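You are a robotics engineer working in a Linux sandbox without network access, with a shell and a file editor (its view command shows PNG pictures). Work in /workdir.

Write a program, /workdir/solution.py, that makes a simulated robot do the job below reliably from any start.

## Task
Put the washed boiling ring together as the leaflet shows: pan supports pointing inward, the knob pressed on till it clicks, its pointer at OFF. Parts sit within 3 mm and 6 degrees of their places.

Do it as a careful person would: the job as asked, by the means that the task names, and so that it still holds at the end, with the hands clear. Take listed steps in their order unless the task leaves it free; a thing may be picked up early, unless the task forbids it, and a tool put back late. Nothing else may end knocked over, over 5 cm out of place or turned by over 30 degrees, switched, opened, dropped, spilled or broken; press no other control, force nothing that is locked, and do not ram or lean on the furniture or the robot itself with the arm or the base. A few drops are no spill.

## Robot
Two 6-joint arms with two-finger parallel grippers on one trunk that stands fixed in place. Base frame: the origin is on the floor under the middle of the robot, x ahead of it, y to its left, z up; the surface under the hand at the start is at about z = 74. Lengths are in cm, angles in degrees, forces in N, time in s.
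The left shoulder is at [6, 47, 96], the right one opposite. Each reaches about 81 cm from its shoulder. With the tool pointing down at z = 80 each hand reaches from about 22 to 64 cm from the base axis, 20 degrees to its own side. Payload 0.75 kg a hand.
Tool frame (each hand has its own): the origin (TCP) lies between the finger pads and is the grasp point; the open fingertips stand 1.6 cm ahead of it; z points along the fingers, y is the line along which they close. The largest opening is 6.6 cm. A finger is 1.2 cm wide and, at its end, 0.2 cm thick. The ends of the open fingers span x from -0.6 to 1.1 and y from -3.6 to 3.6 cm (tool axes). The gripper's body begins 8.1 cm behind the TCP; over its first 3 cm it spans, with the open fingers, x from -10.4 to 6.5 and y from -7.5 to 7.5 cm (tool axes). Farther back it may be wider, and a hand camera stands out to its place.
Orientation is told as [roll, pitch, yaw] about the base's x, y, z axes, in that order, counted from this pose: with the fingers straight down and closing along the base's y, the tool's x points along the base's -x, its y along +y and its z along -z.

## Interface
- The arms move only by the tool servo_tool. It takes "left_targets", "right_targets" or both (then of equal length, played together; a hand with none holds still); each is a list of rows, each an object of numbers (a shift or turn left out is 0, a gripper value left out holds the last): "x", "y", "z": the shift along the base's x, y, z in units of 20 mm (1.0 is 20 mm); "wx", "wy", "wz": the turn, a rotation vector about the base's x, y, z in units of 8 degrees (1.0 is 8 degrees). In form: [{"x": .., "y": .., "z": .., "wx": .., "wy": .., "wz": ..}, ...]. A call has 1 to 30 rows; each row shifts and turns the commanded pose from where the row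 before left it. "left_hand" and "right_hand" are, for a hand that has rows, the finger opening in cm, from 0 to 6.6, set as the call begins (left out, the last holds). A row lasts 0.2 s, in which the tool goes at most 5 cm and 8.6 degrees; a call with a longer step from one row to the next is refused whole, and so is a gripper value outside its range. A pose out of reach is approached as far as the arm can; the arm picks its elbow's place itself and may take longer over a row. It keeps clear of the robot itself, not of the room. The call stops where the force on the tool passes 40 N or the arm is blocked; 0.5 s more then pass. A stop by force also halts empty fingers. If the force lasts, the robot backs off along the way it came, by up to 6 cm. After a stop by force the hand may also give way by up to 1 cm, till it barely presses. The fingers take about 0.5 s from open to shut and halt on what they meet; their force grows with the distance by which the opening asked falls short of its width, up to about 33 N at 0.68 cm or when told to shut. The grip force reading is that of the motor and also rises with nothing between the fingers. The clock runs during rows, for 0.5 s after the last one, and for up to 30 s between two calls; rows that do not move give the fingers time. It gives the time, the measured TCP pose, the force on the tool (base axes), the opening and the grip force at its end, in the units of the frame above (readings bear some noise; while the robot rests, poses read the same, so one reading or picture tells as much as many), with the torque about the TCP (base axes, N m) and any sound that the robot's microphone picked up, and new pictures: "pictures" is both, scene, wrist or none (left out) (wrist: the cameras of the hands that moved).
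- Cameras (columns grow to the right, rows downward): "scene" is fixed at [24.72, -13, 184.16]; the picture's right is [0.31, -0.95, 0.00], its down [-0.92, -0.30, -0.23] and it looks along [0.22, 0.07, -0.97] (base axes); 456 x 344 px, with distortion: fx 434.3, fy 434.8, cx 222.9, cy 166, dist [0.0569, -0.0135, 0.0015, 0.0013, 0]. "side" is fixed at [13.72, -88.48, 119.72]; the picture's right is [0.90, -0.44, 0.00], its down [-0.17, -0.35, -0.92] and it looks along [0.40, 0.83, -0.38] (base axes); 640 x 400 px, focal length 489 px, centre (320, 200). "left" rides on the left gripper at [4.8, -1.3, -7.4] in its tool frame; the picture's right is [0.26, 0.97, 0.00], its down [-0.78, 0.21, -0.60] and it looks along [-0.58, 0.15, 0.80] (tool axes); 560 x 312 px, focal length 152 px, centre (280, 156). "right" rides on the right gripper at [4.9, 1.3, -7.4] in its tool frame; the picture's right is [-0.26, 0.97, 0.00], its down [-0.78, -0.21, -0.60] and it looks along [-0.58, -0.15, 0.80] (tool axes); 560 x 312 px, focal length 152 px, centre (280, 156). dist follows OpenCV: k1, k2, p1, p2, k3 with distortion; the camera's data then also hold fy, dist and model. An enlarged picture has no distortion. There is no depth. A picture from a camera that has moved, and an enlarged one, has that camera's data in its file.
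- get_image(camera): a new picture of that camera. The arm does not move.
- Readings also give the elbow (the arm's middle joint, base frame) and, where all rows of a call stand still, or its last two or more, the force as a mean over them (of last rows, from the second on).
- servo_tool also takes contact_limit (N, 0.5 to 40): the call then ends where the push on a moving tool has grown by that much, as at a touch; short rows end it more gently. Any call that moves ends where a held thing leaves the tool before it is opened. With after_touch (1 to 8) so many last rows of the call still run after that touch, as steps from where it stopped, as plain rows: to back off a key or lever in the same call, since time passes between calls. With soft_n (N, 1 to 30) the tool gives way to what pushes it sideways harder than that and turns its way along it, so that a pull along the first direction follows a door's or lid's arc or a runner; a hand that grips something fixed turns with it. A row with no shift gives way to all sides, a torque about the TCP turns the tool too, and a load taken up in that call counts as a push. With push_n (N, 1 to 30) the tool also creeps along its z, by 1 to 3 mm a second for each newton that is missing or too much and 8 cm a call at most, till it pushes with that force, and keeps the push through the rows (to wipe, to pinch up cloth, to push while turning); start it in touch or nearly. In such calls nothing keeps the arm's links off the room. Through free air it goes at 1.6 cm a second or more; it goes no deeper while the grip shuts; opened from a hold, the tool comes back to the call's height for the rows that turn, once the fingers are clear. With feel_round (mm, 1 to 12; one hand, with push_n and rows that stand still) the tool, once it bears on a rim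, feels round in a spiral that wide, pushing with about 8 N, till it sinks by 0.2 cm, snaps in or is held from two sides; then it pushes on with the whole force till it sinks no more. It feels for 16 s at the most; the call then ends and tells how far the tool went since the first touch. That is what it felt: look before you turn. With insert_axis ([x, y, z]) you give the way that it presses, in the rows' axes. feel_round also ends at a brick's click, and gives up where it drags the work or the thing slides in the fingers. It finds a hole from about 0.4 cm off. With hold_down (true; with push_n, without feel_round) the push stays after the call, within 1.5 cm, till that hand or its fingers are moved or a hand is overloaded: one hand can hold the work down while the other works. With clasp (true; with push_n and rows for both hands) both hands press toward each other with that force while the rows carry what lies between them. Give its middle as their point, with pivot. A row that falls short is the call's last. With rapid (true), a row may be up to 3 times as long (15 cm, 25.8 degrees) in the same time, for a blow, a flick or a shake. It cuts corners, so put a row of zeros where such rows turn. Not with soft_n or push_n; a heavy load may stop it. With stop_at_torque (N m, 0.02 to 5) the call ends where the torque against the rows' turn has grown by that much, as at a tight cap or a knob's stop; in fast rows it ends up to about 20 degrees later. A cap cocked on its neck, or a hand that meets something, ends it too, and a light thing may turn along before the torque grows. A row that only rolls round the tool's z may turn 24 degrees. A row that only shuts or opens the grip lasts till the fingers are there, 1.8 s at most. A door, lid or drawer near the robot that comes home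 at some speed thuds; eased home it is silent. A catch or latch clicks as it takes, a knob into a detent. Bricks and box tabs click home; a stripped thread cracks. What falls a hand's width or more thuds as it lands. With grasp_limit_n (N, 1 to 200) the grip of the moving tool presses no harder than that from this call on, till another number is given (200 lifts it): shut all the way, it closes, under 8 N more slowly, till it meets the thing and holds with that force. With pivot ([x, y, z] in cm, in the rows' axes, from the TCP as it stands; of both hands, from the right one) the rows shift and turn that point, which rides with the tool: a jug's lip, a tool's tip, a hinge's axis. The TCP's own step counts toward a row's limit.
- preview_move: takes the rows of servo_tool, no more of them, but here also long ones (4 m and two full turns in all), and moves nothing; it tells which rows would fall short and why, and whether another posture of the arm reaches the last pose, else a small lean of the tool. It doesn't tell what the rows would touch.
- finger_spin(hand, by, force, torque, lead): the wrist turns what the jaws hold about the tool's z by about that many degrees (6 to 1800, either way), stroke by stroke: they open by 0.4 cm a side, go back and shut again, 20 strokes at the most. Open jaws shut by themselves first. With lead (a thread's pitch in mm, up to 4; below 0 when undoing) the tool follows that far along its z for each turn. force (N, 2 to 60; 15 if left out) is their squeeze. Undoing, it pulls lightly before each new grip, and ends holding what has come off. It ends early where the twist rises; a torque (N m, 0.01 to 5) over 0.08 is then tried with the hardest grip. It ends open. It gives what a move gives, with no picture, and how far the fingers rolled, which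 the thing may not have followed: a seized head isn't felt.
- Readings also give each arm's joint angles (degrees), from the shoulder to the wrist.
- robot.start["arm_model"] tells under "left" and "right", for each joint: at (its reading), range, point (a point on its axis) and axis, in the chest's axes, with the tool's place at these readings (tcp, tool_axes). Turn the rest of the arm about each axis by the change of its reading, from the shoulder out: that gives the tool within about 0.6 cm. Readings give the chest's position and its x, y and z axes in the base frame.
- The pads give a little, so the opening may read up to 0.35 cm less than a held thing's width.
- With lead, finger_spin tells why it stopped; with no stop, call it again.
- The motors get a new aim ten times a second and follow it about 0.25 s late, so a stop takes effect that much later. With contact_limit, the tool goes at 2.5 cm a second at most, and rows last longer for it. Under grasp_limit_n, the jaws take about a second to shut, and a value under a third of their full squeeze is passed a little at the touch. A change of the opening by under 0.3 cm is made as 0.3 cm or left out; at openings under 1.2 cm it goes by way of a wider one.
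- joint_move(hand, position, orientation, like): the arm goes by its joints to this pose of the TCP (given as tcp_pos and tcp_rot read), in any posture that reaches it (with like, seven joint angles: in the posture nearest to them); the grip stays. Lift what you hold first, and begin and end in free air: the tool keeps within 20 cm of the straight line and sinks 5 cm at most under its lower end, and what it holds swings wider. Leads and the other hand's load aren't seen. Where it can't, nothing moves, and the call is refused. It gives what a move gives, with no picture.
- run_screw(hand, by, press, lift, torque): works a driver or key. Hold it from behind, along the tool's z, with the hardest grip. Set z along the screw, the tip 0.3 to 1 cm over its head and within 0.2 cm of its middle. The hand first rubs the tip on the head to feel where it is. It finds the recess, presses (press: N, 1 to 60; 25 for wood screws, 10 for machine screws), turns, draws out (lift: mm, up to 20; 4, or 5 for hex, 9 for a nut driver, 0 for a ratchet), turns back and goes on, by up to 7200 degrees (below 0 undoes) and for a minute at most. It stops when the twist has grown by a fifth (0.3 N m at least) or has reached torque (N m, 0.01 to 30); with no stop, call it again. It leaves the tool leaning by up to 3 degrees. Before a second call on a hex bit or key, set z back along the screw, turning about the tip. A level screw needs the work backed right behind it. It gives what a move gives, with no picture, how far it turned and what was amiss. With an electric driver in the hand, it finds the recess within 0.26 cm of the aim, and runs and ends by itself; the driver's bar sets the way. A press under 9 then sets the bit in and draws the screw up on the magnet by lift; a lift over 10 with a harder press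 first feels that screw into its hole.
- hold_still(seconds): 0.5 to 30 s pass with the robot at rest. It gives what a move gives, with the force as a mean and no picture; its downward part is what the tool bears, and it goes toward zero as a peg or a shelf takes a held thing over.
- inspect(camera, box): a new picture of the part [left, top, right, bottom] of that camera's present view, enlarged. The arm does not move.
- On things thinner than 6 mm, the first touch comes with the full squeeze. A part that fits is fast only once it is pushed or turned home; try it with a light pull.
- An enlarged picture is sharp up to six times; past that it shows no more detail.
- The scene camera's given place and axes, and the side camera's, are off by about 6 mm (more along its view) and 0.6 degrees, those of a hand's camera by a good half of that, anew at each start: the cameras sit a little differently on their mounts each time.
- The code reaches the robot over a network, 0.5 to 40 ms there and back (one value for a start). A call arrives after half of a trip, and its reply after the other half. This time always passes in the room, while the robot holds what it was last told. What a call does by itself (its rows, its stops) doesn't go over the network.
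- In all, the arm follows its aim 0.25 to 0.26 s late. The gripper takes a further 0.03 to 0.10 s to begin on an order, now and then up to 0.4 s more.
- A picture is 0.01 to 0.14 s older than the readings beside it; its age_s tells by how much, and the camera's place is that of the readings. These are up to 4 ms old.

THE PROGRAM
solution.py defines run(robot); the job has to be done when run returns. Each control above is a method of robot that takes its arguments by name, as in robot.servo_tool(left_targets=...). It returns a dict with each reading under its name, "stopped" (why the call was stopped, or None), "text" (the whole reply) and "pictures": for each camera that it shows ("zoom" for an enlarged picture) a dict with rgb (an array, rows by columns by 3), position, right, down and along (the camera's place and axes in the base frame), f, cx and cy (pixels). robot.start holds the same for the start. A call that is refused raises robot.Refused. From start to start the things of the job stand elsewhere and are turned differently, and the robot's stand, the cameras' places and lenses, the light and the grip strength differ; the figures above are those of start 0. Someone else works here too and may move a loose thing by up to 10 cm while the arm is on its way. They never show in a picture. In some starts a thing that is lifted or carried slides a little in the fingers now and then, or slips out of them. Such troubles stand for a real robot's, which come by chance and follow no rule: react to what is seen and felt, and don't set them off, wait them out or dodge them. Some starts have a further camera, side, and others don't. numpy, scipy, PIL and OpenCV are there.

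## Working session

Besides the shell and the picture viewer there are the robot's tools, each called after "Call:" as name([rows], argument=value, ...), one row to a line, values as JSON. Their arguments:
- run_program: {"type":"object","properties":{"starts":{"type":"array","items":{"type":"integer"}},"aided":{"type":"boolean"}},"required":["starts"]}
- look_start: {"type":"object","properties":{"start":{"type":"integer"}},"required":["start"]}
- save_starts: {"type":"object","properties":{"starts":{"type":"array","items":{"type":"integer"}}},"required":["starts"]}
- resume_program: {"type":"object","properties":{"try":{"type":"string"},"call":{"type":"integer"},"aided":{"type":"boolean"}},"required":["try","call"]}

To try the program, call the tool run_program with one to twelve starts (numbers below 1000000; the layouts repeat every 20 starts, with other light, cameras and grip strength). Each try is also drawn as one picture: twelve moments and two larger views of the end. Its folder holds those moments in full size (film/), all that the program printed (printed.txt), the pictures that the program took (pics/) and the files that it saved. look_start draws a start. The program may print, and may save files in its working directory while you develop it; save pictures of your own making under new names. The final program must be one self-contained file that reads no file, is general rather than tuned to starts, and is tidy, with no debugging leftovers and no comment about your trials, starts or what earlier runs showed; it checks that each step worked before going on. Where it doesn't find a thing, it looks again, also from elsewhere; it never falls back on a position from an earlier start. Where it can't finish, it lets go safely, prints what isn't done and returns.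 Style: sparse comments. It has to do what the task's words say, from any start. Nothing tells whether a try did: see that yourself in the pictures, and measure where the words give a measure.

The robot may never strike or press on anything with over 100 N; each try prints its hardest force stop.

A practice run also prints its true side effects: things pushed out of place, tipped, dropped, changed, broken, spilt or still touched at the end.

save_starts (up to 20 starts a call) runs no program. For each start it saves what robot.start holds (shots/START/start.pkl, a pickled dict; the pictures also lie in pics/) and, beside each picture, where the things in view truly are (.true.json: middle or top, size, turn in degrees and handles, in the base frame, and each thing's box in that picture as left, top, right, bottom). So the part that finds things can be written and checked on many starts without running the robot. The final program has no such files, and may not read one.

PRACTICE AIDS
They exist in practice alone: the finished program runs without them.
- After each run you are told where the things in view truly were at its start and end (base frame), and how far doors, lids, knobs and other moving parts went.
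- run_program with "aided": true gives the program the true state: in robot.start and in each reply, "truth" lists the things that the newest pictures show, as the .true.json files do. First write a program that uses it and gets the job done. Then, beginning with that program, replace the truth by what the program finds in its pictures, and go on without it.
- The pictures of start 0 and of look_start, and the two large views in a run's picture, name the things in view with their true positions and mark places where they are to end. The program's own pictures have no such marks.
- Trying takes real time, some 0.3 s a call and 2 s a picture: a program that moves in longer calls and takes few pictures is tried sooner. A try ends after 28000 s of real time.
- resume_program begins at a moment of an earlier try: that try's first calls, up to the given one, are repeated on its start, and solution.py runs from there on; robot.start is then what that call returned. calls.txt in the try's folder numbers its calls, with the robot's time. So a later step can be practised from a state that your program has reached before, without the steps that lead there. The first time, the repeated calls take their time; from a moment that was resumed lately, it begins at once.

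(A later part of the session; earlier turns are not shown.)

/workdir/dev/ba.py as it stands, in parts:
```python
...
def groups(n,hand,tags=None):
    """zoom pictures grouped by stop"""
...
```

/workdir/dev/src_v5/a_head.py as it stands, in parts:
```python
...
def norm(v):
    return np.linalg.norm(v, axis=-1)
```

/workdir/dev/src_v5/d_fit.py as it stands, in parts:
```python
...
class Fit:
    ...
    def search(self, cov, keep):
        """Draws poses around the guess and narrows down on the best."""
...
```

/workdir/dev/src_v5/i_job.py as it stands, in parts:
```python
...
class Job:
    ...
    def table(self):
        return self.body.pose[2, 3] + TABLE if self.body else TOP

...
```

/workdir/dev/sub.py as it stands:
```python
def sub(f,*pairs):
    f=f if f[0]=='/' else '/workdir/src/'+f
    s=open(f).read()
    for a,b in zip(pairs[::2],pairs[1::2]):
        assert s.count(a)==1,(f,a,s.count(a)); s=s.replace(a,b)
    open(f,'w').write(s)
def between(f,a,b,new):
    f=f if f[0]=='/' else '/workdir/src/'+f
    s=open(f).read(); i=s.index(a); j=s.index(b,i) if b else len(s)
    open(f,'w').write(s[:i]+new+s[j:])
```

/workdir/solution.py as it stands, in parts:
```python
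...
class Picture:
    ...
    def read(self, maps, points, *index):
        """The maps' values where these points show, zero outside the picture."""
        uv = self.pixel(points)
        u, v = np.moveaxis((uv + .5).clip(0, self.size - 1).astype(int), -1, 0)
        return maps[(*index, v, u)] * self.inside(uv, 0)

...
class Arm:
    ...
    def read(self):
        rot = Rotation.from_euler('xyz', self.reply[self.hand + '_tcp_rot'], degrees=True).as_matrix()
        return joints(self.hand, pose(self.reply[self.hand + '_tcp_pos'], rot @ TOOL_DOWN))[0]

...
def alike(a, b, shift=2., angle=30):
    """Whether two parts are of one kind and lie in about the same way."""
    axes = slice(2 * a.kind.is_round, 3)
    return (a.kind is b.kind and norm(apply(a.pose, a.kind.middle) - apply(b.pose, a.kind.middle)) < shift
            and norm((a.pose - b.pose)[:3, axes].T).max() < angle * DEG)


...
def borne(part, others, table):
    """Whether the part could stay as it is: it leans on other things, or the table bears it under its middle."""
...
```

```bash
cd /workdir; grep 'Looking\|EXAMINE\|TAKE\|FAILED\|LAY' runs/045_start28/dbg.txt | cut -c1-200; grep -n 'Looking\|EXAMINE\|TAKE\|FAILED\|LAY\|anyhow' runs/044_start32/dbg.txt | cut -c1-220 | sed -n 1,40p
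```

```text
TAKE burner cap left lean -143 w 5.0 cost 20.6 RELAY at [58.71 17.79 75.62] tilt 177.0 yaw 152.7 #3 t=1072
 LAY [34.57 19.33 77.10] tilt 76.0 yaw -123.4 #21
  EXAMINE #62 burner cap True 277 m0.95 [37.6 20.3 75.0] 1; 276 m0.95 [37.6 20.3 75.0] 1  TRUE c[-7.04 19.70 -6.20] err[-0.16 0.04 0.04] tilt 0
TAKE burner cap left lean -21 w 5.0 cost 0.5 at [37.57 20.35 74.17] tilt 0.8 yaw 137.9 #62 t=1189
TAKE pan support right lean -7 w 0.8 cost 4.0 RELAY at [51.58 -34.35 74.19] tilt 0.3 yaw 89.6 #111 t=1295
 LAY [52.99 -23.94 74.17] tilt 0.0 yaw 70.0 #128
TAKE pan support right lean 33 w 4.4 cost 2.0 at [53.07 -23.85 74.17] tilt 0.0 yaw 70.0 #145 t=1342
TAKE pan support right lean 0 w 0.8 cost 5.3 RELAY at [39.90 -34.80 74.21] tilt 0.7 yaw 100.0 #194 t=1406
 LAY [34.77 -1.76 81.18] tilt 0.0 yaw -101.2 #214
TAKE pan support left lean -39 w 4.4 cost 2.2 at [34.60 -1.81 81.18] tilt 0.0 yaw -101.2 #231 t=1540
TAKE pan support right lean -7 w 0.8 cost 0.2 at [34.18 -35.20 74.17] tilt 0.3 yaw 96.3 #284 t=1612
TAKE pan support right lean -14 w 0.8 cost 3.9 RELAY at [62.67 -34.05 74.15] tilt 0.4 yaw 105.5 #328 t=1665
 LAY [35.15 3.38 81.13] tilt 0.0 yaw -118.3 #350
TAKE pan support left lean -7 w 0.8 cost 0.2 at [35.04 3.36 81.13] tilt 0.0 yaw -118.3 #367 t=1744
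TAKE knob right lean 0 w 1.3 cost 0.3 at [44.36 -26.15 74.15] tilt 0.5 yaw 146.5 #418 t=1811
11:TAKE drip dish left lean 0 w 0.3 cost 0.1 at [37.94 54.99 74.14] tilt 0.1 yaw 0.0 #44 t=89
29:TAKE burner head left lean 0 w 2.6 cost 0.0 at [55.20 43.19 73.97] tilt 0.8 yaw 0.0 #95 t=156
35:Looking again: DROP burner head at [2 24 -5].
36:  anyhow #128 burner head 1.47 [50 47 76] 1; 1.47 [50 47 76] 3; 1.47 [50 47 76] 3; 1.47 [50 47 76] 2
40:  EXAMINE #142 burner head True 630 m0.85 [50.2 46.6 76.5] 0; 629 m0.85 [50.2 46.6 76.5] 0  TRUE c[1.90 25.10 -4.50] err[0.17 -0.02 -0.01] tilt 0
42:TAKE burner head left lean 0 w 2.6 cost 0.0 at [50.23 46.57 73.97] tilt 0.1 yaw 52.9 #142 t=242
60:TAKE large flame crown left lean -7 w 1.8 cost 1.5 at [31.75 0.98 74.00] tilt 0.4 yaw 0.0 #187 t=306
66:Looking again: DROP large flame crown at [-4 -21 -2].
67:  anyhow #221 large flame crown 1.40 [44 -0 75] 11; 1.36 [44 -0 76] 12; 1.35 [44 0 76] 14; 1.34 [44 0 76] 9
71:  EXAMINE #233 large flame crown True 641 m0.84 [44.0 0.4 76.3] 15; 639 m0.84 [44.0 0.4 76.3] 15  TRUE c[-4.10 -21.10 -4.60] err[0.03 0.06 0.00] tilt 15
72:  anyhow #233 knob 1.12 [48 4 79] 108; 1.12 [48 4 80] 102; 1.11 [47 5 80] 109; 1.10 [48 5 80] 74
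76:  EXAMINE #246 knob True 95 m0.69 [48.5 1.9 75.2] 2; 33 m0.43 [46.8 4.6 79.8] 109  TRUE c[0.50 -19.40 -5.90] err[-0.10 -0.12 0.08] tilt 0 yaw 63
78:TAKE large flame crown right lean 136 w 1.8 cost 20.8 RELAY at [43.70 0.35 77.49] tilt 164.9 yaw 135.2 #247 t=458
80:   see_part FAILED #257 m=0.49 n=411 q=0.32/0.32 d[-0.0 0.0 0.1 -0.5 -0.1 0.0]  TRUE c[-4.10 -21.10 -4.60] err[-0.00 0.08 -0.11] tilt 15
81:Looking again: the large flame crown is not where it was.
82:  anyhow #268 large flame crown 1.40 [44 -1 75] 11; 1.36 [44 0 76] 14; 1.36 [44 -0 76] 13; 1.35 [44 0 76] 11
86:  EXAMINE #280 large flame crown True 655 m0.84 [44.1 0.4 76.3] 15; 653 m0.84 [44.1 0.4 76.3] 15  TRUE c[-4.10 -21.10 -4.60] err[0.17 0.10 -0.05] tilt 15
87:  anyhow #280 knob 1.06 [49 4 81] 97; 1.06 [48 5 80] 79; 1.03 [47 5 81] 27; 1.01 [47 5 79] 148
91:  EXAMINE #295 knob True 89 m0.80 [48.6 1.7 75.0] 4; 26 m0.49 [48.7 1.5 74.3] 10  TRUE c[0.50 -19.40 -5.90] err[0.08 -0.30 -0.21] tilt 0 yaw 63
93:TAKE large flame crown right lean 136 w 1.8 cost 21.2 RELAY at [43.77 0.32 77.47] tilt 164.9 yaw -155.0 #296 t=607
95:   see_part FAILED #306 m=0.49 n=422 q=0.35/0.35 d[0.1 0.1 -0.1 -0.8 1.0 -0.0]  TRUE c[-4.10 -21.10 -4.60] err[0.11 0.09 -0.15] tilt 15
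96:Looking again: the large flame crown is not where it was.
97:  anyhow #317 large flame crown 1.33 [44 1 77] 15; 1.32 [44 0 77] 16; 1.32 [44 1 77] 16; 1.31 [44 0 77] 16
101:  EXAMINE #329 large flame crown True 601 m0.84 [43.8 0.3 76.3] 15; 597 m0.84 [43.8 0.3 76.3] 15  TRUE c[-4.10 -21.10 -4.60] err[-0.12 0.06 -0.13] tilt 15
103:TAKE large flame crown left lean -7 w 1.8 cost 1.6 at [44.06 0.38 75.29] tilt 14.9 yaw -87.2 #329 t=683
120:TAKE cover ring right lean -35 w 1.7 cost 5.2 RELAY at [60.43 -2.90 74.17] tilt 0.4 yaw 0.0 #376 t=757
125: LAY [39.67 0.07 74.07] tilt 0.0 yaw 35.5 #396
126:Looking again: DROP cover ring at [7 -21 -1].
127:  anyhow #411 cover ring 1.33 [55 1 77] 5; 1.32 [54 1 78] 6; 1.31 [55 1 76] 5; 1.30 [55 -0 74] 1
131:  EXAMINE #425 cover ring True 370 m0.92 [54.8 0.1 75.0] 4; 368 m0.92 [54.8 0.1 75.0] 4  TRUE c[6.90 -21.20 -6.10] err[-0.04 -0.05 0.06] tilt 4
133:TAKE cover ring left lean -35 w 1.7 cost 2.5 at [54.80 0.06 74.59] tilt 3.9 yaw -169.0 #425 t=839
150:TAKE small flame crown left lean 0 w 4.6 cost 0.3 at [40.19 40.71 74.03] tilt 0.3 yaw 0.0 #469 t=901
157:Looking again: DROP small flame crown at [1 8 7].
158:  anyhow #505 small flame crown 1.45 [44 39 77] 179; 1.44 [44 39 77] 179; 1.44 [44 39 77] 179; 1.44 [45 39 76] 179
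162:  EXAMINE #517 small flame crown True 311 m0.82 [44.6 38.4 75.6] 180; 309 m0.83 [44.6 38.4 75.6] 180 
164:TAKE small flame crown left lean 120 w 4.3 cost 19.2 RELAY at [44.62 38.42 77.33] tilt 179.6 yaw -125.2 #517 t=999
169: LAY [40.63 -0.25 76.82] tilt 76.0 yaw 158.3 #535
172:  anyhow #558 small flame crown 1.45 [43 0 76] 89; 1.40 [43 0 76] 90; 1.35 [43 0 76] 89; 1.23 [44 1 77] 48
176:  EXAMINE #570 small flame crown True 215 m0.79 [43.3 0.2 76.0] 85; 207 m0.76 [43.1 0.4 76.3] 85  TRUE c[-4.80 -21.00 -4.80] err[0.07 -0.20 -0.27] tilt 85
178:TAKE small flame crown left lean 70 w 4.3 cost 10.5 RELAY at [41.60 -0.16 75.89] tilt 85.5 yaw 53.3 #570 t=1126
```

```bash
cd /workdir; cat src/d_fit.py
```

```text
# ---------------------------------------------------------------- fitting

class Picture:
    """A picture without distortion, with what the fitting needs of it."""

    def __init__(self, data):
        self.rgb, self.f = np.ascontiguousarray(data['rgb']), data['f']
        self.centre = np.array([data['cx'], data['cy']]) - .5
        self.size = np.array(self.rgb.shape[1::-1])
        axes = np.column_stack([data['right'], data['down'], data['along']])
        self.camera = pose(data['position'], Rotation.from_matrix(axes).as_matrix())
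        self.smooth = cv2.GaussianBlur(np.sqrt(self.rgb.astype(np.float32) + 12) * 20, (0, 0), .8)
        self.noise = max(.9, float(np.median(norm(np.diff(self.smooth[::3], axis=1)))))
        self._near, self.usable = None, np.ones(self.rgb.shape[:2], np.float32)

    def pixel(self, points):
        return self.f * points[..., :2] / np.maximum(points[..., 2:], 1e-3) + self.centre

    def inside(self, uv, margin=3):
        return ((uv > margin) & (uv < self.size - 1 - margin)).all(-1)

    def strength(self, gradient):
        excess = np.maximum(gradient - 1.3 * self.noise, 0)
        return excess / (excess + 2.5 * self.noise)

    def near(self):
        """For eight directions and three widths: how near to each pixel an edge of that direction runs."""
        if self._near is None:
            image = cv2.GaussianBlur(self.smooth, (0, 0), .7)
            gx, gy = (cv2.Sobel(image, -1, a, 1 - a, scale=1 / 8) for a in (1, 0))
            xx, xy, yy = (gx * gx).sum(2), (gx * gy).sum(2), (gy * gy).sum(2)
            angle, size = np.arctan2(2 * xy, xx - yy), np.sqrt(xx + yy)
            power = self.strength(1.5 * size) * (size >= cv2.blur(size, (5, 5))) * self.usable
            maps = np.zeros((3, 8) + size.shape, np.float32)
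            for k in range(8):
                part = power * np.maximum(np.cos(angle - k * np.pi / 4), 0) ** 2
                for level, w in enumerate((3, 7, 13)):
                    wide = cv2.dilate(part, np.ones((w, w), np.uint8))
                    maps[level, k] = cv2.blur(wide, (w, w)) - .7 * cv2.blur(wide, (3 * w + 8,) * 2)
            self._near = maps
        return self._near

    def read(self, maps, points, *index):
        """The maps' values where these points show, zero outside the picture."""
        uv = self.pixel(points)
        u, v = np.moveaxis((uv + .5).clip(0, self.size - 1).astype(int), -1, 0)
        return maps[(*index, v, u)] * self.inside(uv, 0)

    def nearness(self, points, normals, level):
        way = np.round(np.arctan2(normals[:, 1], normals[:, 0]) * 8 / np.pi).astype(int) % 8
        return self.read(self.near(), points, level, way)

    def without(self, things, screens):
        """A copy in which the edges of these things, posed in the camera's frame, don't count."""
        rest = copy.copy(self)
        rest._near, rest.usable = None, self.usable.copy()
        for _, points, _ in samples([self], things, np.eye(4), screens, 2):
            for u, v in self.pixel(points).round().astype(int).tolist():
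                cv2.circle(rest.usable, (u, v), 2, 0, -1)
        return rest

    def crossings(self, uv, normal, reach):
        """Places and strengths of the edges that cross each normal, and which points are of use."""
        s = np.arange(-reach - 2, reach + 3)
        total = 0
        for side in (-1.5, 0, 1.5):
            m = (uv + side * normal[:, ::-1] * [-1, 1])[:, None] + s[:, None] * normal[:, None]
            total = total + cv2.remap(self.smooth, m.astype(np.float32), None, cv2.INTER_LINEAR,
                                      borderMode=cv2.BORDER_REPLICATE)
        g = norm(total[:, 2:] - total[:, :-2]) / 6
        a, b, c = g[:, :-2], g[:, 1:-1], g[:, 2:]
        peak = (b > a) & (b >= c)
        usable = cv2.remap(self.usable, (uv[:, None] + s[2:-2, None] * normal[:, None]).astype(np.float32), None,
                           cv2.INTER_NEAREST)
        return (s[2:-2] + peak * (c - a) / (2 * (2 * b - a - c) + 1e-6), peak * self.strength(b) * usable,
                usable[:, reach] > 0)


def samples(pictures, things, T, screens, spacing):
    """For each picture, sharpest first: the visible edge points that no sharper one shows, and their normals."""
    eye, f = inv(T)[:3, 3], pictures[0].f
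    points, tangents = edge_points(things, eye, lambda q: spacing * norm(q - eye) / f)
    seen = apply(T, points)
    shown = [p.inside(p.pixel(seen)) & (seen[:, 2] > 2) for p in pictures]
    free = np.any(shown, 0)
    free[free] = ~hidden(things, points[free], eye)
    free[free] = ~hidden(screens, seen[free], np.zeros(3))
    for picture, inside in zip(pictures, shown):
        uv = picture.pixel(seen)
        t = (picture.pixel(seen + .01 * tangents @ T[:3, :3].T) - uv) * norm(seen)[:, None] * 100 / picture.f
        take = free & inside & (norm(t) > .25) & (np.random.RandomState(0).rand(len(uv)) < norm(t) * picture.f / f)
        free &= ~inside
        if take.any():
            yield picture, points[take], t[take, ::-1] * [-1, 1] / norm(t[take])[:, None]


class Fit:
    """Fits the pose, in the camera's frame, of a rigid group of things; screens only hide parts of it."""

    def __init__(self, pictures, things, guess, cov, screens=(), tries=3):
        self.pictures = sorted(pictures, key=lambda p: -p.f)
        self.things, self.screens, self.guess, self.prior = things, list(screens), guess, np.linalg.inv(cov)
        starts = [guess] + (self.search(cov, tries) if tries else [])
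        results = [self.refine(T, (3, 1.6), 7) for T in starts]
        best = max(results, key=lambda r: r[0])[1]
        _, self.pose, self.cov, hits = self.refine(best, (1.6, 1.1, .9), 4)
        self.count = len(hits)
        self.match, self.quality = (hits > .2).sum() / (len(hits) + 1), hits.sum() / (len(hits) + 1)

    def search(self, cov, keep):
        """Draws poses around the guess and narrows down on the best."""
        rng = np.random.RandomState(1)
        sets = list(samples(self.pictures, self.things, self.guess, self.screens, 8))
        total = sum(len(p) for _, p, _ in sets)
        if total < 10:
            return []
        sets = [(pic, p[::1 + total // 250], n[::1 + total // 250]) for pic, p, n in sets]
        root = np.linalg.cholesky(cov)
        draws = rng.randn(3000, 6) * 1.2
        for level, count, width in ((2, 60, .3), (2, 40, .16), (1, 30, .08), (1, 20, .04), (0, 0, 0)):
            steps = draws @ root.T
            R, t = self.guess[:3, :3] @ turn(steps[:, 3:]), apply(self.guess, steps[:, :3])
            score = 0
            for picture, points, normal in sets:
                score = score + picture.nearness(points @ R.transpose(0, 2, 1) + t[:, None], normal, level).sum(1)
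            score = score / sum(len(p) for _, p, _ in sets) - .001 * (draws ** 2).sum(1)
            draws = draws[np.argsort(-score)]
            if count:
                jitter = rng.randn(900, 6) * width * rng.choice([.5, 1, 2], (900, 1))
                draws = np.vstack([draws[:count], draws[np.arange(900) % count] + jitter])
        chosen = []
        for d in draws[:150]:
            if len(chosen) < keep and all(norm(d - c) > .5 for c in chosen):
                chosen.append(d)
        return [self.guess @ nudge(root @ d) for d in chosen]

    def refine(self, T, widths, spacing):
        for width in widths:
            found = []
            for picture, points, normal in samples(self.pictures, self.things, T, self.screens, spacing):
                seen = apply(T, points)
                slope = np.c_[normal, -(normal * seen[:, :2]).sum(1) / seen[:, 2]] * picture.f / seen[:, 2:]
                slope = slope @ T[:3, :3]
                found.append((np.c_[slope, np.cross(points, slope)],
                              *picture.crossings(picture.pixel(seen), normal, int(3 * width + 1))))
            if not found:
                return -np.inf, T, np.linalg.inv(self.prior), np.zeros(0)
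            J, places, power, usable = (np.concatenate(a) for a in zip(*found))
            off, step = change(self.guess, T), np.zeros(6)
            share = spacing / 12 / (1 + len(J) * spacing / 2500)
            for _ in range(8):
                kernel = power * np.exp(-.5 * ((places - (J @ step)[:, None]) / width) ** 2)
                mass = kernel.sum(1)
                weight = share * mass ** 2 / (mass ** 2 + .1) / (.6 * width) ** 2
                information = J.T @ (weight[:, None] * J) + self.prior
                target = (kernel * places).sum(1) / (mass + 1e-9)
                step = np.linalg.solve(information, J.T @ (weight * target) - self.prior @ off)
            T = T @ nudge(step)
        best = kernel.max(1)[usable]
        value = share * 2 * (best - .15).sum() - .5 * (off + step) @ self.prior @ (off + step)
        return value, T, np.linalg.inv(information), best



def best_fit(pictures, things, guess, covs, screens, tries=3):
    """The fit under the first, narrow covariance, unless one under a wider one is clearly better."""
    fit, *wider = (Fit(pictures, things, guess, cov, screens, 3 if i else tries) for i, cov in enumerate(covs))
    return next((other for other in wider if other.quality > fit.quality + .05), fit)


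def cross_check(kind, guess, views):
    """Fits a roughly guessed pose to several views in turn: the edges that bear it out, its worst match, the pose."""
    def doubt(cov):
        return carried(kind.doubt(guess, cov), pose(-kind.middle))

    cov, fits = doubt(spread([.6, .6, 1.3], 8)), []
    for pictures, camera, screens in views + views[:1]:
        fits.append(Fit(pictures, [(kind.shapes, ALONE)], inv(camera) @ guess, cov, screens, 2))
        guess = camera @ fits[-1].pose
        cov = 4 * fits[-1].cov + doubt(spread(.25, 2))
    return sum(f.count * (f.quality - .25) for f in fits[1:]), min(f.match for f in fits[1:]), guess
```

```bash
cd /workdir; grep -h EXAMINE runs/03[6-9]*/dbg.txt runs/04*/dbg.txt | python3 -c "
import sys,re
for l in sys.stdin:
    m=re.search(r'EXAMINE #\d+ (.*?) (True|False) (-?\d+) m([\d.]+) (\[.*?\]) (\d+)',l)
    if not m: continue
    e=re.search(r'err\[(.*?)\]',l); err=max(abs(float(x)) for x in e.group(1).split()) if e else -1
    if err>0.7 or err<0 or m.group(2)=='False': print(m.groups(),err)
"
```

```text
('pan support', 'True', '160', '0.79', '[71.6 44.4 79.2]', '39') 79.28
('burner head', 'True', '233', '0.77', '[51.4 30.4 76.1]', '179') -1
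('small flame crown', 'True', '311', '0.82', '[44.6 38.4 75.6]', '180') -1
```

```bash
cd /workdir; cat > /tmp/e.py <<'E'
exec(open('/workdir/dev/sub.py').read())
between('i_job.py',"        known = [p for p in self.parts if p.sure]\n        results = [(evidence, part)","        if not results:","""        results = [r for r in results if not any(p.sure and alike(r[1], p, 1.5, 20) for p in self.parts)]
        props = [p for p in self.parts if p.sure or p.kind is not kind]
        results = [(evidence, part) for evidence, part in results
                   if evidence > .8 * max(r[0] for r in results) and borne(part, props, self.table())]
""")
E
python /tmp/e.py; sed -n '/def examine/,/return True/p' src/i_job.py; cd dev; ./mk.sh; cd ..; awk 'length>120' solution.py; python -c "import solution"; python -m pyflakes solution.py 2>&1 | head
```

```text
    def examine(self, kind, guesses):
        """Looks at a place from three sides; the part is taken as found if one of the guessed poses is borne out."""
        hand, stations = viewpoints(apply(guesses[0], kind.middle))
        arm, views = self.take_turn(hand), []
        self.parts.append(Part(kind, guesses[0], sure=False))
        for tips in stations:
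            self.travel(arm, tips, OPEN)
            pictures = arm.look(np.vstack([apply(T, kind.points) for T in guesses]))
            with suppress(Trouble):
                body = self.see_body(arm, pictures)
                pictures = self.apart(arm, pictures, body, (kind.shapes, inv(arm.camera()) @ guesses[0]))
            views.append((pictures, arm.camera(), self.screens(arm, [])))
        results = [(evidence, Part(kind, T, level=False)) for evidence, match, T in
                   (cross_check(kind, guess, views) for guess in guesses) if match > .55 and evidence > 30]
        results = [r for r in results if not any(p.sure and alike(r[1], p, 1.5, 20) for p in self.parts)]
        props = [p for p in self.parts if p.sure or p.kind is not kind]
        results = [(evidence, part) for evidence, part in results
                   if evidence > .8 * max(r[0] for r in results) and borne(part, props, self.table())]
        if not results:
            return False
        part = max(results, key=lambda r: r[0])[1]
        part.failed = [hold for p in self.parts if alike(p, part) for hold in p.failed]
        self.parts.append(part)
        if kind is self.undone()[0] and kind is not KNOB:
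            for seat in self.free_seats(kind):
                if alike(part, Part(kind, self.body.pose @ seat), .7, 7):
                    with suppress(Trouble):
                        self.check(arm, part, seat)
        return True
python3.13: No module named pyflakes
```

Call:
run_program(starts=[200,201,202,203,204,205])

```text
start 200: the program ran to its end; ended at 837 s after 611 calls; force stops 0; side effects: none; picture: runs/046_start200/film.png
truly, at the start (base frame, cm): boiling ring body middle [44.8, -9.1, 78.5], turned -89.0 degrees; pan support middle [28.4, -41.1, 78.1], turned -100.0 degrees; pan support middle [38.0, -41.7, 78.1], turned -81.0 degrees; pan support middle [47.1, -38.2, 78.1], turned -98.0 degrees; pan support middle [67.6, -39.5, 78.1], turned -84.0 degrees; drip dish middle [37.2, 25.7, 74.9], turned -109.0 degrees; burner head middle [57.1, 15.7, 76.5], turned -91.0 degrees; large flame crown middle [33.5, -29.4, 75.1], turned -89.0 degrees; burner cover ring middle [58.0, -31.0, 74.4], turned -86.0 degrees; small flame crown middle [59.5, 26.3, 75.7], turned -118.0 degrees; burner cap middle [68.3, 26.9, 74.8], turned -84.0 degrees; gas knob middle [47.7, -28.0, 75.1], turned -88.0 degrees
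truly, at the end (base frame, cm): boiling ring body middle [44.8, -9.1, 78.5], turned -89.0 degrees; pan support middle [39.9, -16.3, 85.1], turned -134.0 degrees; pan support middle [54.0, -15.9, 85.1], turned -44.0 degrees; pan support middle [53.6, -1.9, 85.1], turned 46.0 degrees; pan support middle [39.6, -2.3, 85.1], turned 137.0 degrees; drip dish middle [46.8, -9.2, 81.9], turned 115.0 degrees; burner head middle [46.8, -9.0, 83.9], turned -81.0 degrees; large flame crown middle [46.8, -9.1, 84.9], turned 179.0 degrees; burner cover ring middle [46.9, -9.1, 85.8], turned -78.0 degrees; small flame crown middle [46.8, -8.9, 85.5], turned 154.0 degrees; burner cap middle [46.8, -8.9, 87.4], turned -102.0 degrees; gas knob middle [31.1, -9.5, 82.1], turned -89.0 degrees
The boiling ring is put together.

start 201: the program ran to its end; ended at 1053 s after 710 calls; force stops 0; side effects: none; picture: runs/046_start201/film.png
truly, at the start (base frame, cm): boiling ring body middle [47.4, 10.6, 78.5], turned -89.0 degrees; pan support middle [33.5, -20.6, 78.1], turned -104.0 degrees; pan support middle [39.9, -20.7, 78.1], turned -80.0 degrees; pan support middle [47.6, -19.4, 78.1], turned -102.0 degrees; pan support middle [65.4, -12.6, 78.1], turned -70.0 degrees; drip dish middle [34.3, 38.8, 74.9], turned 122.0 degrees; burner head middle [54.2, 33.8, 76.5], turned -93.0 degrees; large flame crown middle [35.7, -9.8, 75.1], turned -90.0 degrees; burner cover ring middle [56.5, -10.0, 74.4], turned -90.0 degrees; small flame crown middle [58.1, 45.4, 75.7], turned 67.0 degrees; burner cap middle [68.9, 32.9, 74.8], turned -126.0 degrees; gas knob middle [45.0, -8.8, 75.1], turned -70.0 degrees
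truly, at the end (base frame, cm): boiling ring body middle [47.4, 10.6, 78.5], turned -89.0 degrees; pan support middle [56.6, 3.7, 85.1], turned -45.0 degrees; pan support middle [42.5, 3.5, 85.1], turned -134.0 degrees; pan support middle [56.3, 17.9, 85.1], turned 46.0 degrees; pan support middle [42.2, 17.6, 85.1], turned 136.0 degrees; drip dish middle [49.5, 10.7, 81.9], turned 22.0 degrees; burner head middle [49.5, 10.6, 83.9], turned -112.0 degrees; large flame crown middle [49.4, 10.6, 84.9], turned -100.0 degrees; burner cover ring middle [49.3, 10.7, 85.8], turned -130.0 degrees; small flame crown middle [49.5, 10.6, 85.5], turned 28.0 degrees; burner cap middle [49.6, 10.6, 87.4], turned -145.0 degrees; gas knob middle [33.7, 10.4, 82.1], turned -90.0 degrees
The boiling ring is put together.

start 202: the program ran to its end; ended at 1112 s after 675 calls; force stops 0; side effects: none; picture: runs/046_start202/film.png
truly, at the start (base frame, cm): boiling ring body middle [50.1, 1.7, 78.5], turned -93.0 degrees; pan support middle [28.1, -31.9, 78.1], turned -96.0 degrees; pan support middle [37.6, -31.3, 78.1], turned -86.0 degrees; pan support middle [46.4, -31.7, 78.1], turned -114.0 degrees; pan support middle [63.9, -30.9, 78.1], turned -116.0 degrees; drip dish middle [33.9, 26.8, 74.9], turned -170.0 degrees; burner head middle [63.6, 24.1, 76.5], turned -177.0 degrees; large flame crown middle [35.5, -20.1, 75.1], turned -89.0 degrees; burner cover ring middle [56.5, -20.0, 74.4], turned -90.0 degrees; small flame crown middle [53.9, 35.1, 75.7], turned -153.0 degrees; burner cap middle [67.8, 35.6, 74.8], turned 140.0 degrees; gas knob middle [44.5, -17.1, 75.1], turned -90.0 degrees
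truly, at the end (base frame, cm): boiling ring body middle [50.1, 1.7, 78.5], turned -93.0 degrees; pan support middle [45.5, 9.0, 85.1], turned 133.0 degrees; pan support middle [44.7, -5.2, 85.1], turned -138.0 degrees; pan support middle [59.5, 8.1, 85.1], turned 43.0 degrees; pan support middle [58.8, -5.9, 85.1], turned -48.0 degrees; drip dish middle [52.2, 1.5, 81.9], turned -78.0 degrees; burner head middle [52.2, 1.6, 83.9], turned 179.0 degrees; large flame crown middle [52.2, 1.5, 84.9], turned -9.0 degrees; burner cover ring middle [52.3, 1.4, 85.8], turned -17.0 degrees; small flame crown middle [52.3, 1.5, 85.5], turned 124.0 degrees; burner cap middle [52.3, 1.5, 87.4], turned 127.0 degrees; gas knob middle [36.4, 2.4, 82.1], turned -93.0 degrees
The boiling ring is put together.

start 203: the program ran to its end; ended at 1019 s after 688 calls; force stops 0; side effects: none; picture: runs/046_start203/film.png
truly, at the start (base frame, cm): boiling ring body middle [50.4, 2.3, 78.5], turned -88.0 degrees; pan support middle [33.1, -31.5, 78.1], turned -100.0 degrees; pan support middle [38.8, -31.6, 78.1], turned -93.0 degrees; pan support middle [51.2, -31.7, 78.1], turned -84.0 degrees; pan support middle [68.7, -28.2, 78.1], turned -56.0 degrees; drip dish middle [35.4, 37.6, 74.9], turned 18.0 degrees; burner head middle [54.2, 24.5, 76.5], turned -87.0 degrees; large flame crown middle [35.9, -18.3, 75.1], turned 1.0 degrees; burner cover ring middle [57.8, -18.6, 74.4], turned -86.0 degrees; small flame crown middle [54.6, 35.7, 75.7], turned 149.0 degrees; burner cap middle [65.6, 30.4, 74.8], turned -110.0 degrees; gas knob middle [46.9, -15.3, 75.1], turned -76.0 degrees
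truly, at the end (base frame, cm): boiling ring body middle [50.4, 2.3, 78.5], turned -88.0 degrees; pan support middle [45.2, 9.2, 85.1], turned 138.0 degrees; pan support middle [45.6, -4.9, 85.1], turned -133.0 degrees; pan support middle [59.2, 9.6, 85.1], turned 47.0 degrees; pan support middle [59.6, -4.4, 85.1], turned -44.0 degrees; drip dish middle [52.4, 2.3, 81.9], turned -123.0 degrees; burner head middle [52.4, 2.3, 83.9], turned -63.0 degrees; large flame crown middle [52.4, 2.2, 84.9], turned 55.0 degrees; burner cover ring middle [52.4, 2.3, 85.8], turned -24.0 degrees; small flame crown middle [52.4, 2.3, 85.5], turned 173.0 degrees; burner cap middle [52.4, 2.2, 87.4], turned -119.0 degrees; gas knob middle [36.7, 1.9, 82.1], turned -88.0 degrees
The boiling ring is put together.

start 204: the program ran to its end; ended at 1110 s after 729 calls; force stops 0; side effects: none; picture: runs/046_start204/film.png
truly, at the start (base frame, cm): boiling ring body middle [47.2, 2.6, 78.5], turned -92.0 degrees; pan support middle [30.8, -32.4, 78.1], turned -102.0 degrees; pan support middle [39.8, -31.7, 78.1], turned -72.0 degrees; pan support middle [46.4, -30.4, 78.1], turned -105.0 degrees; pan support middle [54.1, -32.6, 78.1], turned -89.0 degrees; drip dish middle [37.6, 27.4, 74.9], turned 99.0 degrees; burner head middle [58.9, 23.4, 76.5], turned 2.0 degrees; large flame crown middle [34.6, -20.2, 75.1], turned -85.0 degrees; burner cover ring middle [58.4, -20.0, 74.4], turned -76.0 degrees; small flame crown middle [69.1, 36.1, 75.7], turned 133.0 degrees; burner cap middle [54.5, 34.2, 74.8], turned -48.0 degrees; gas knob middle [44.2, -16.5, 75.1], turned -107.0 degrees
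truly, at the end (base frame, cm): boiling ring body middle [47.2, 2.6, 78.5], turned -92.0 degrees; pan support middle [41.9, -4.3, 85.1], turned -138.0 degrees; pan support middle [42.6, 9.9, 85.1], turned 134.0 degrees; pan support middle [56.0, -4.8, 85.1], turned -48.0 degrees; pan support middle [56.6, 9.2, 85.1], turned 44.0 degrees; drip dish middle [49.2, 2.5, 81.9], turned 154.0 degrees; burner head middle [49.3, 2.5, 83.9], turned -11.0 degrees; large flame crown middle [49.2, 2.5, 84.9], turned -6.0 degrees; burner cover ring middle [49.2, 2.5, 85.8], turned -48.0 degrees; small flame crown middle [49.3, 2.4, 85.5], turned 100.0 degrees; burner cap middle [49.3, 2.3, 87.4], turned -121.0 degrees; gas knob middle [33.5, 3.2, 82.1], turned -93.0 degrees
The boiling ring is put together.

start 205: the program ran to its end; ended at 1057 s after 669 calls; force stops 0; side effects: none; picture: runs/046_start205/film.png
truly, at the start (base frame, cm): boiling ring body middle [49.9, 1.1, 78.5], turned -91.0 degrees; pan support middle [29.2, -31.8, 78.1], turned -77.0 degrees; pan support middle [43.7, -30.0, 78.1], turned -91.0 degrees; pan support middle [49.1, -31.7, 78.1], turned -90.0 degrees; pan support middle [66.5, -25.2, 78.1], turned -117.0 degrees; drip dish middle [36.9, 29.8, 74.9], turned 3.0 degrees; burner head middle [54.7, 22.1, 76.5], turned -92.0 degrees; large flame crown middle [34.1, -19.8, 75.1], turned -86.0 degrees; burner cover ring middle [55.4, -20.0, 74.4], turned -93.0 degrees; small flame crown middle [64.8, 20.7, 75.7], turned 100.0 degrees; burner cap middle [57.3, 39.4, 74.8], turned 85.0 degrees; gas knob middle [44.2, -19.7, 75.1], turned -81.0 degrees
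truly, at the end (base frame, cm): boiling ring body middle [49.9, 1.1, 78.5], turned -91.0 degrees; pan support middle [58.9, 8.0, 85.1], turned 45.0 degrees; pan support middle [45.0, 8.2, 85.1], turned 134.0 degrees; pan support middle [44.8, -6.0, 85.1], turned -136.0 degrees; pan support middle [58.8, -6.1, 85.1], turned -46.0 degrees; drip dish middle [51.8, 1.1, 81.9], turned 103.0 degrees; burner head middle [52.0, 1.1, 83.9], turned -62.0 degrees; large flame crown middle [52.0, 1.2, 84.9], turned -16.0 degrees; burner cover ring middle [51.9, 1.2, 85.8], turned -123.0 degrees; small flame crown middle [52.0, 1.1, 85.5], turned 94.0 degrees; burner cap middle [51.9, 1.0, 87.4], turned 104.0 degrees; gas knob middle [36.2, 1.2, 82.1], turned -92.0 degrees
The boiling ring is put together.
```

```bash
cd /workdir; cat src/*.py | cmp - solution.py && echo "solution.py = clean build"; ls runs/046_start200; for r in runs/046_start20*; do echo "$r: $(cat $r/printed.txt | tr '\n' '|')"; done
```

```text
solution.py = clean build
calls.txt
film
film.png
pics
printed.txt
solution.py
runs/046_start200: The boiling ring is put together.|
runs/046_start201: The boiling ring is put together.|
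runs/046_start202: The boiling ring is put together.|
runs/046_start203: The boiling ring is put together.|
runs/046_start204: The boiling ring is put together.|
runs/046_start205: The boiling ring is put together.|
```

View /workdir/runs/046_start202/film.png

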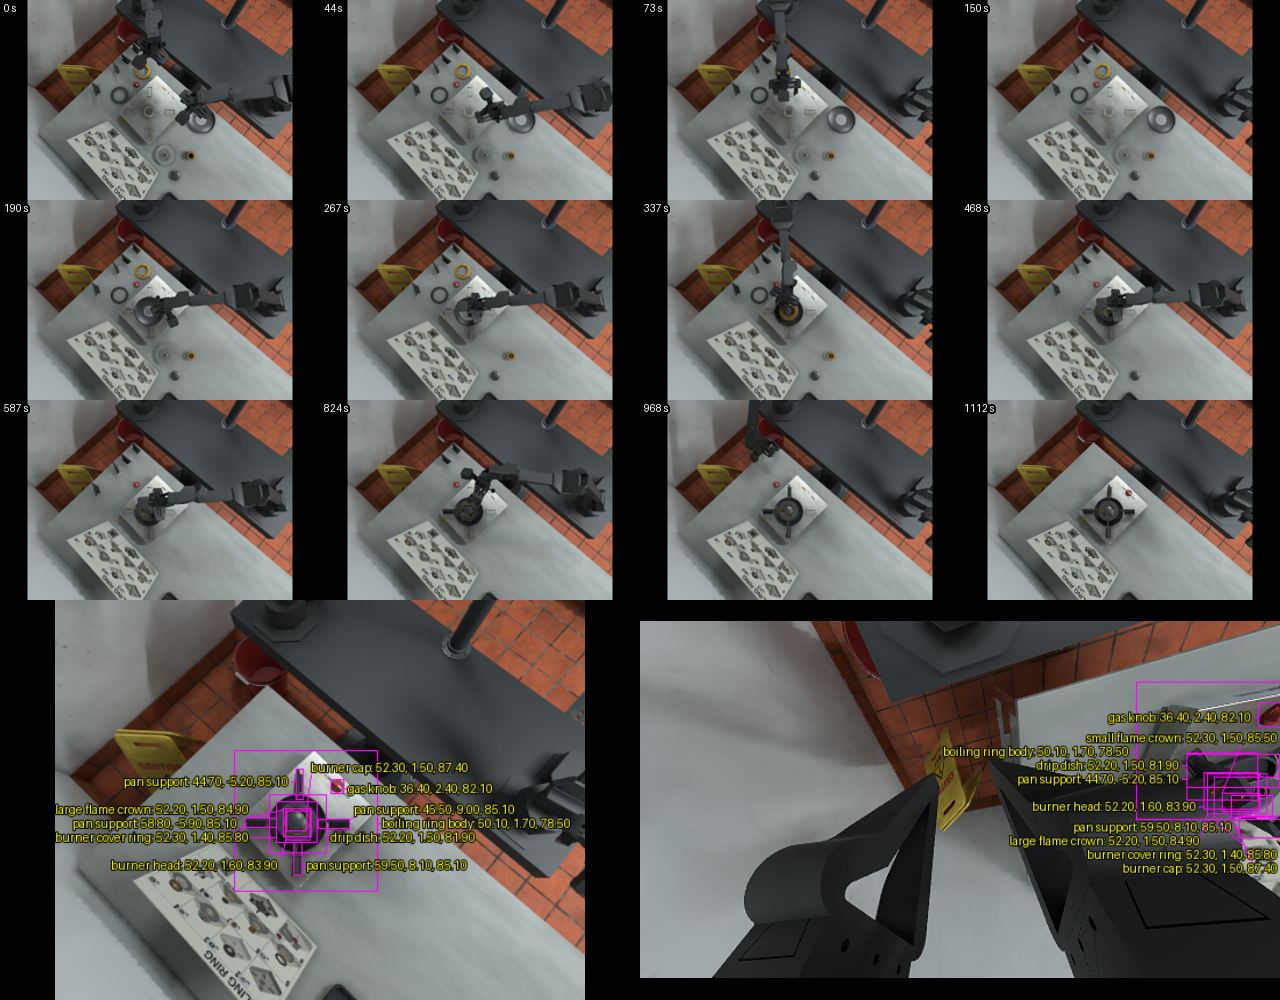

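```bash
cd /workdir; cat > dev/meas.py <<'E'
# rows: start | body x y yaw | 4 supports x y z yaw | 6 stack parts x y z | knob x y z yaw
import numpy as np,sys
Z=[81.9,83.9,84.9,85.8,85.5,87.4]; w=lambda a:(a+180)%360-180
for l in open('/workdir/dev/ends.txt'):
    s,b,su,st,k=[np.array(p.split(),float) for p in l.split('|')]
    a=np.radians(b[2]+90); R=np.array([[np.cos(a),-np.sin(a)],[np.sin(a),np.cos(a)]]); boss=b[:2]+R@[2,0]
    loc=lambda p:(p[:2]-boss)@R
    su=su.reshape(4,4); st=st.reshape(6,3)
    ds=[np.linalg.norm(abs(loc(p))-7.06) for p in su]; ya=[abs(w(p[3]-b[2]-90-np.degrees(np.arctan2(*np.sign(loc(p))[::-1])))) for p in su]
    print(int(s[0]),'stack',np.round([np.linalg.norm(loc(p)) for p in st],2),'supports %.2f cm %.0f deg'%(max(ds),max(ya)),len({tuple(np.sign(loc(p))) for p in su}),
      'knob %.2f cm %.0f deg'%(np.linalg.norm(loc(k)+[15.72,0]),abs(w(k[3]-b[2]))),'dz %.1f'%max(abs(st[:,2]-Z).max(),abs(su[:,2]-85.1).max(),abs(k[2]-82.1)))
E
cat > dev/ends.txt <<'E'
200|44.8 -9.1 -89|39.9 -16.3 85.1 -134 54 -15.9 85.1 -44 53.6 -1.9 85.1 46 39.6 -2.3 85.1 137|46.8 -9.2 81.9 46.8 -9 83.9 46.8 -9.1 84.9 46.9 -9.1 85.8 46.8 -8.9 85.5 46.8 -8.9 87.4|31.1 -9.5 82.1 -89
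201|47.4 10.6 -89|56.6 3.7 85.1 -45 42.5 3.5 85.1 -134 56.3 17.9 85.1 46 42.2 17.6 85.1 136|49.5 10.7 81.9 49.5 10.6 83.9 49.4 10.6 84.9 49.3 10.7 85.8 49.5 10.6 85.5 49.6 10.6 87.4|33.7 10.4 82.1 -90
202|50.1 1.7 -93|45.5 9 85.1 133 44.7 -5.2 85.1 -138 59.5 8.1 85.1 43 58.8 -5.9 85.1 -48|52.2 1.5 81.9 52.2 1.6 83.9 52.2 1.5 84.9 52.3 1.4 85.8 52.3 1.5 85.5 52.3 1.5 87.4|36.4 2.4 82.1 -93
203|50.4 2.3 -88|45.2 9.2 85.1 138 45.6 -4.9 85.1 -133 59.2 9.6 85.1 47 59.6 -4.4 85.1 -44|52.4 2.3 81.9 52.4 2.3 83.9 52.4 2.2 84.9 52.4 2.3 85.8 52.4 2.3 85.5 52.4 2.2 87.4|36.7 1.9 82.1 -88
204|47.2 2.6 -92|41.9 -4.3 85.1 -138 42.6 9.9 85.1 134 56 -4.8 85.1 -48 56.6 9.2 85.1 44|49.2 2.5 81.9 49.3 2.5 83.9 49.2 2.5 84.9 49.2 2.5 85.8 49.3 2.4 85.5 49.3 2.3 87.4|33.5 3.2 82.1 -93
205|49.9 1.1 -91|58.9 8 85.1 45 45 8.2 85.1 134 44.8 -6 85.1 -136 58.8 -6.1 85.1 -46|51.8 1.1 81.9 52 1.1 83.9 52 1.2 84.9 51.9 1.2 85.8 52 1.1 85.5 51.9 1 87.4|36.2 1.2 82.1 -92
E
python dev/meas.py; head -3 runs/046_start200/calls.txt | cut -c1-200; grep -c -i 'snap\|click\|thud' runs/046_start20*/calls.txt
```

```text
200 stack [0.13 0.07 0.03 0.11 0.17 0.17] supports 0.17 cm 1 deg 4 knob 0.16 cm 0 deg dz 0.0
201 stack [0.12 0.11 0.03 0.12 0.11 0.2 ] supports 0.09 cm 1 deg 4 knob 0.04 cm 1 deg dz 0.0
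202 stack [0.14 0.1  0.14 0.28 0.22 0.22] supports 0.18 cm 1 deg 4 knob 0.02 cm 0 deg dz 0.0
203 stack [0.07 0.07 0.17 0.07 0.07 0.17] supports 0.11 cm 1 deg 4 knob 0.08 cm 0 deg dz 0.0
204 stack [0.03 0.11 0.03 0.03 0.16 0.25] supports 0.22 cm 1 deg 4 knob 0.12 cm 1 deg dz 0.0
205 stack [0.11 0.11 0.17 0.13 0.11 0.07] supports 0.18 cm 1 deg 4 knob 0.14 cm 1 deg dz 0.0
1 0.0 s get_image
2 0.0 s get_image
3 5.4 s servo_tool
runs/046_start200/calls.txt:0
runs/046_start201/calls.txt:0
runs/046_start202/calls.txt:0
runs/046_start203/calls.txt:0
runs/046_start204/calls.txt:0
runs/046_start205/calls.txt:0
```

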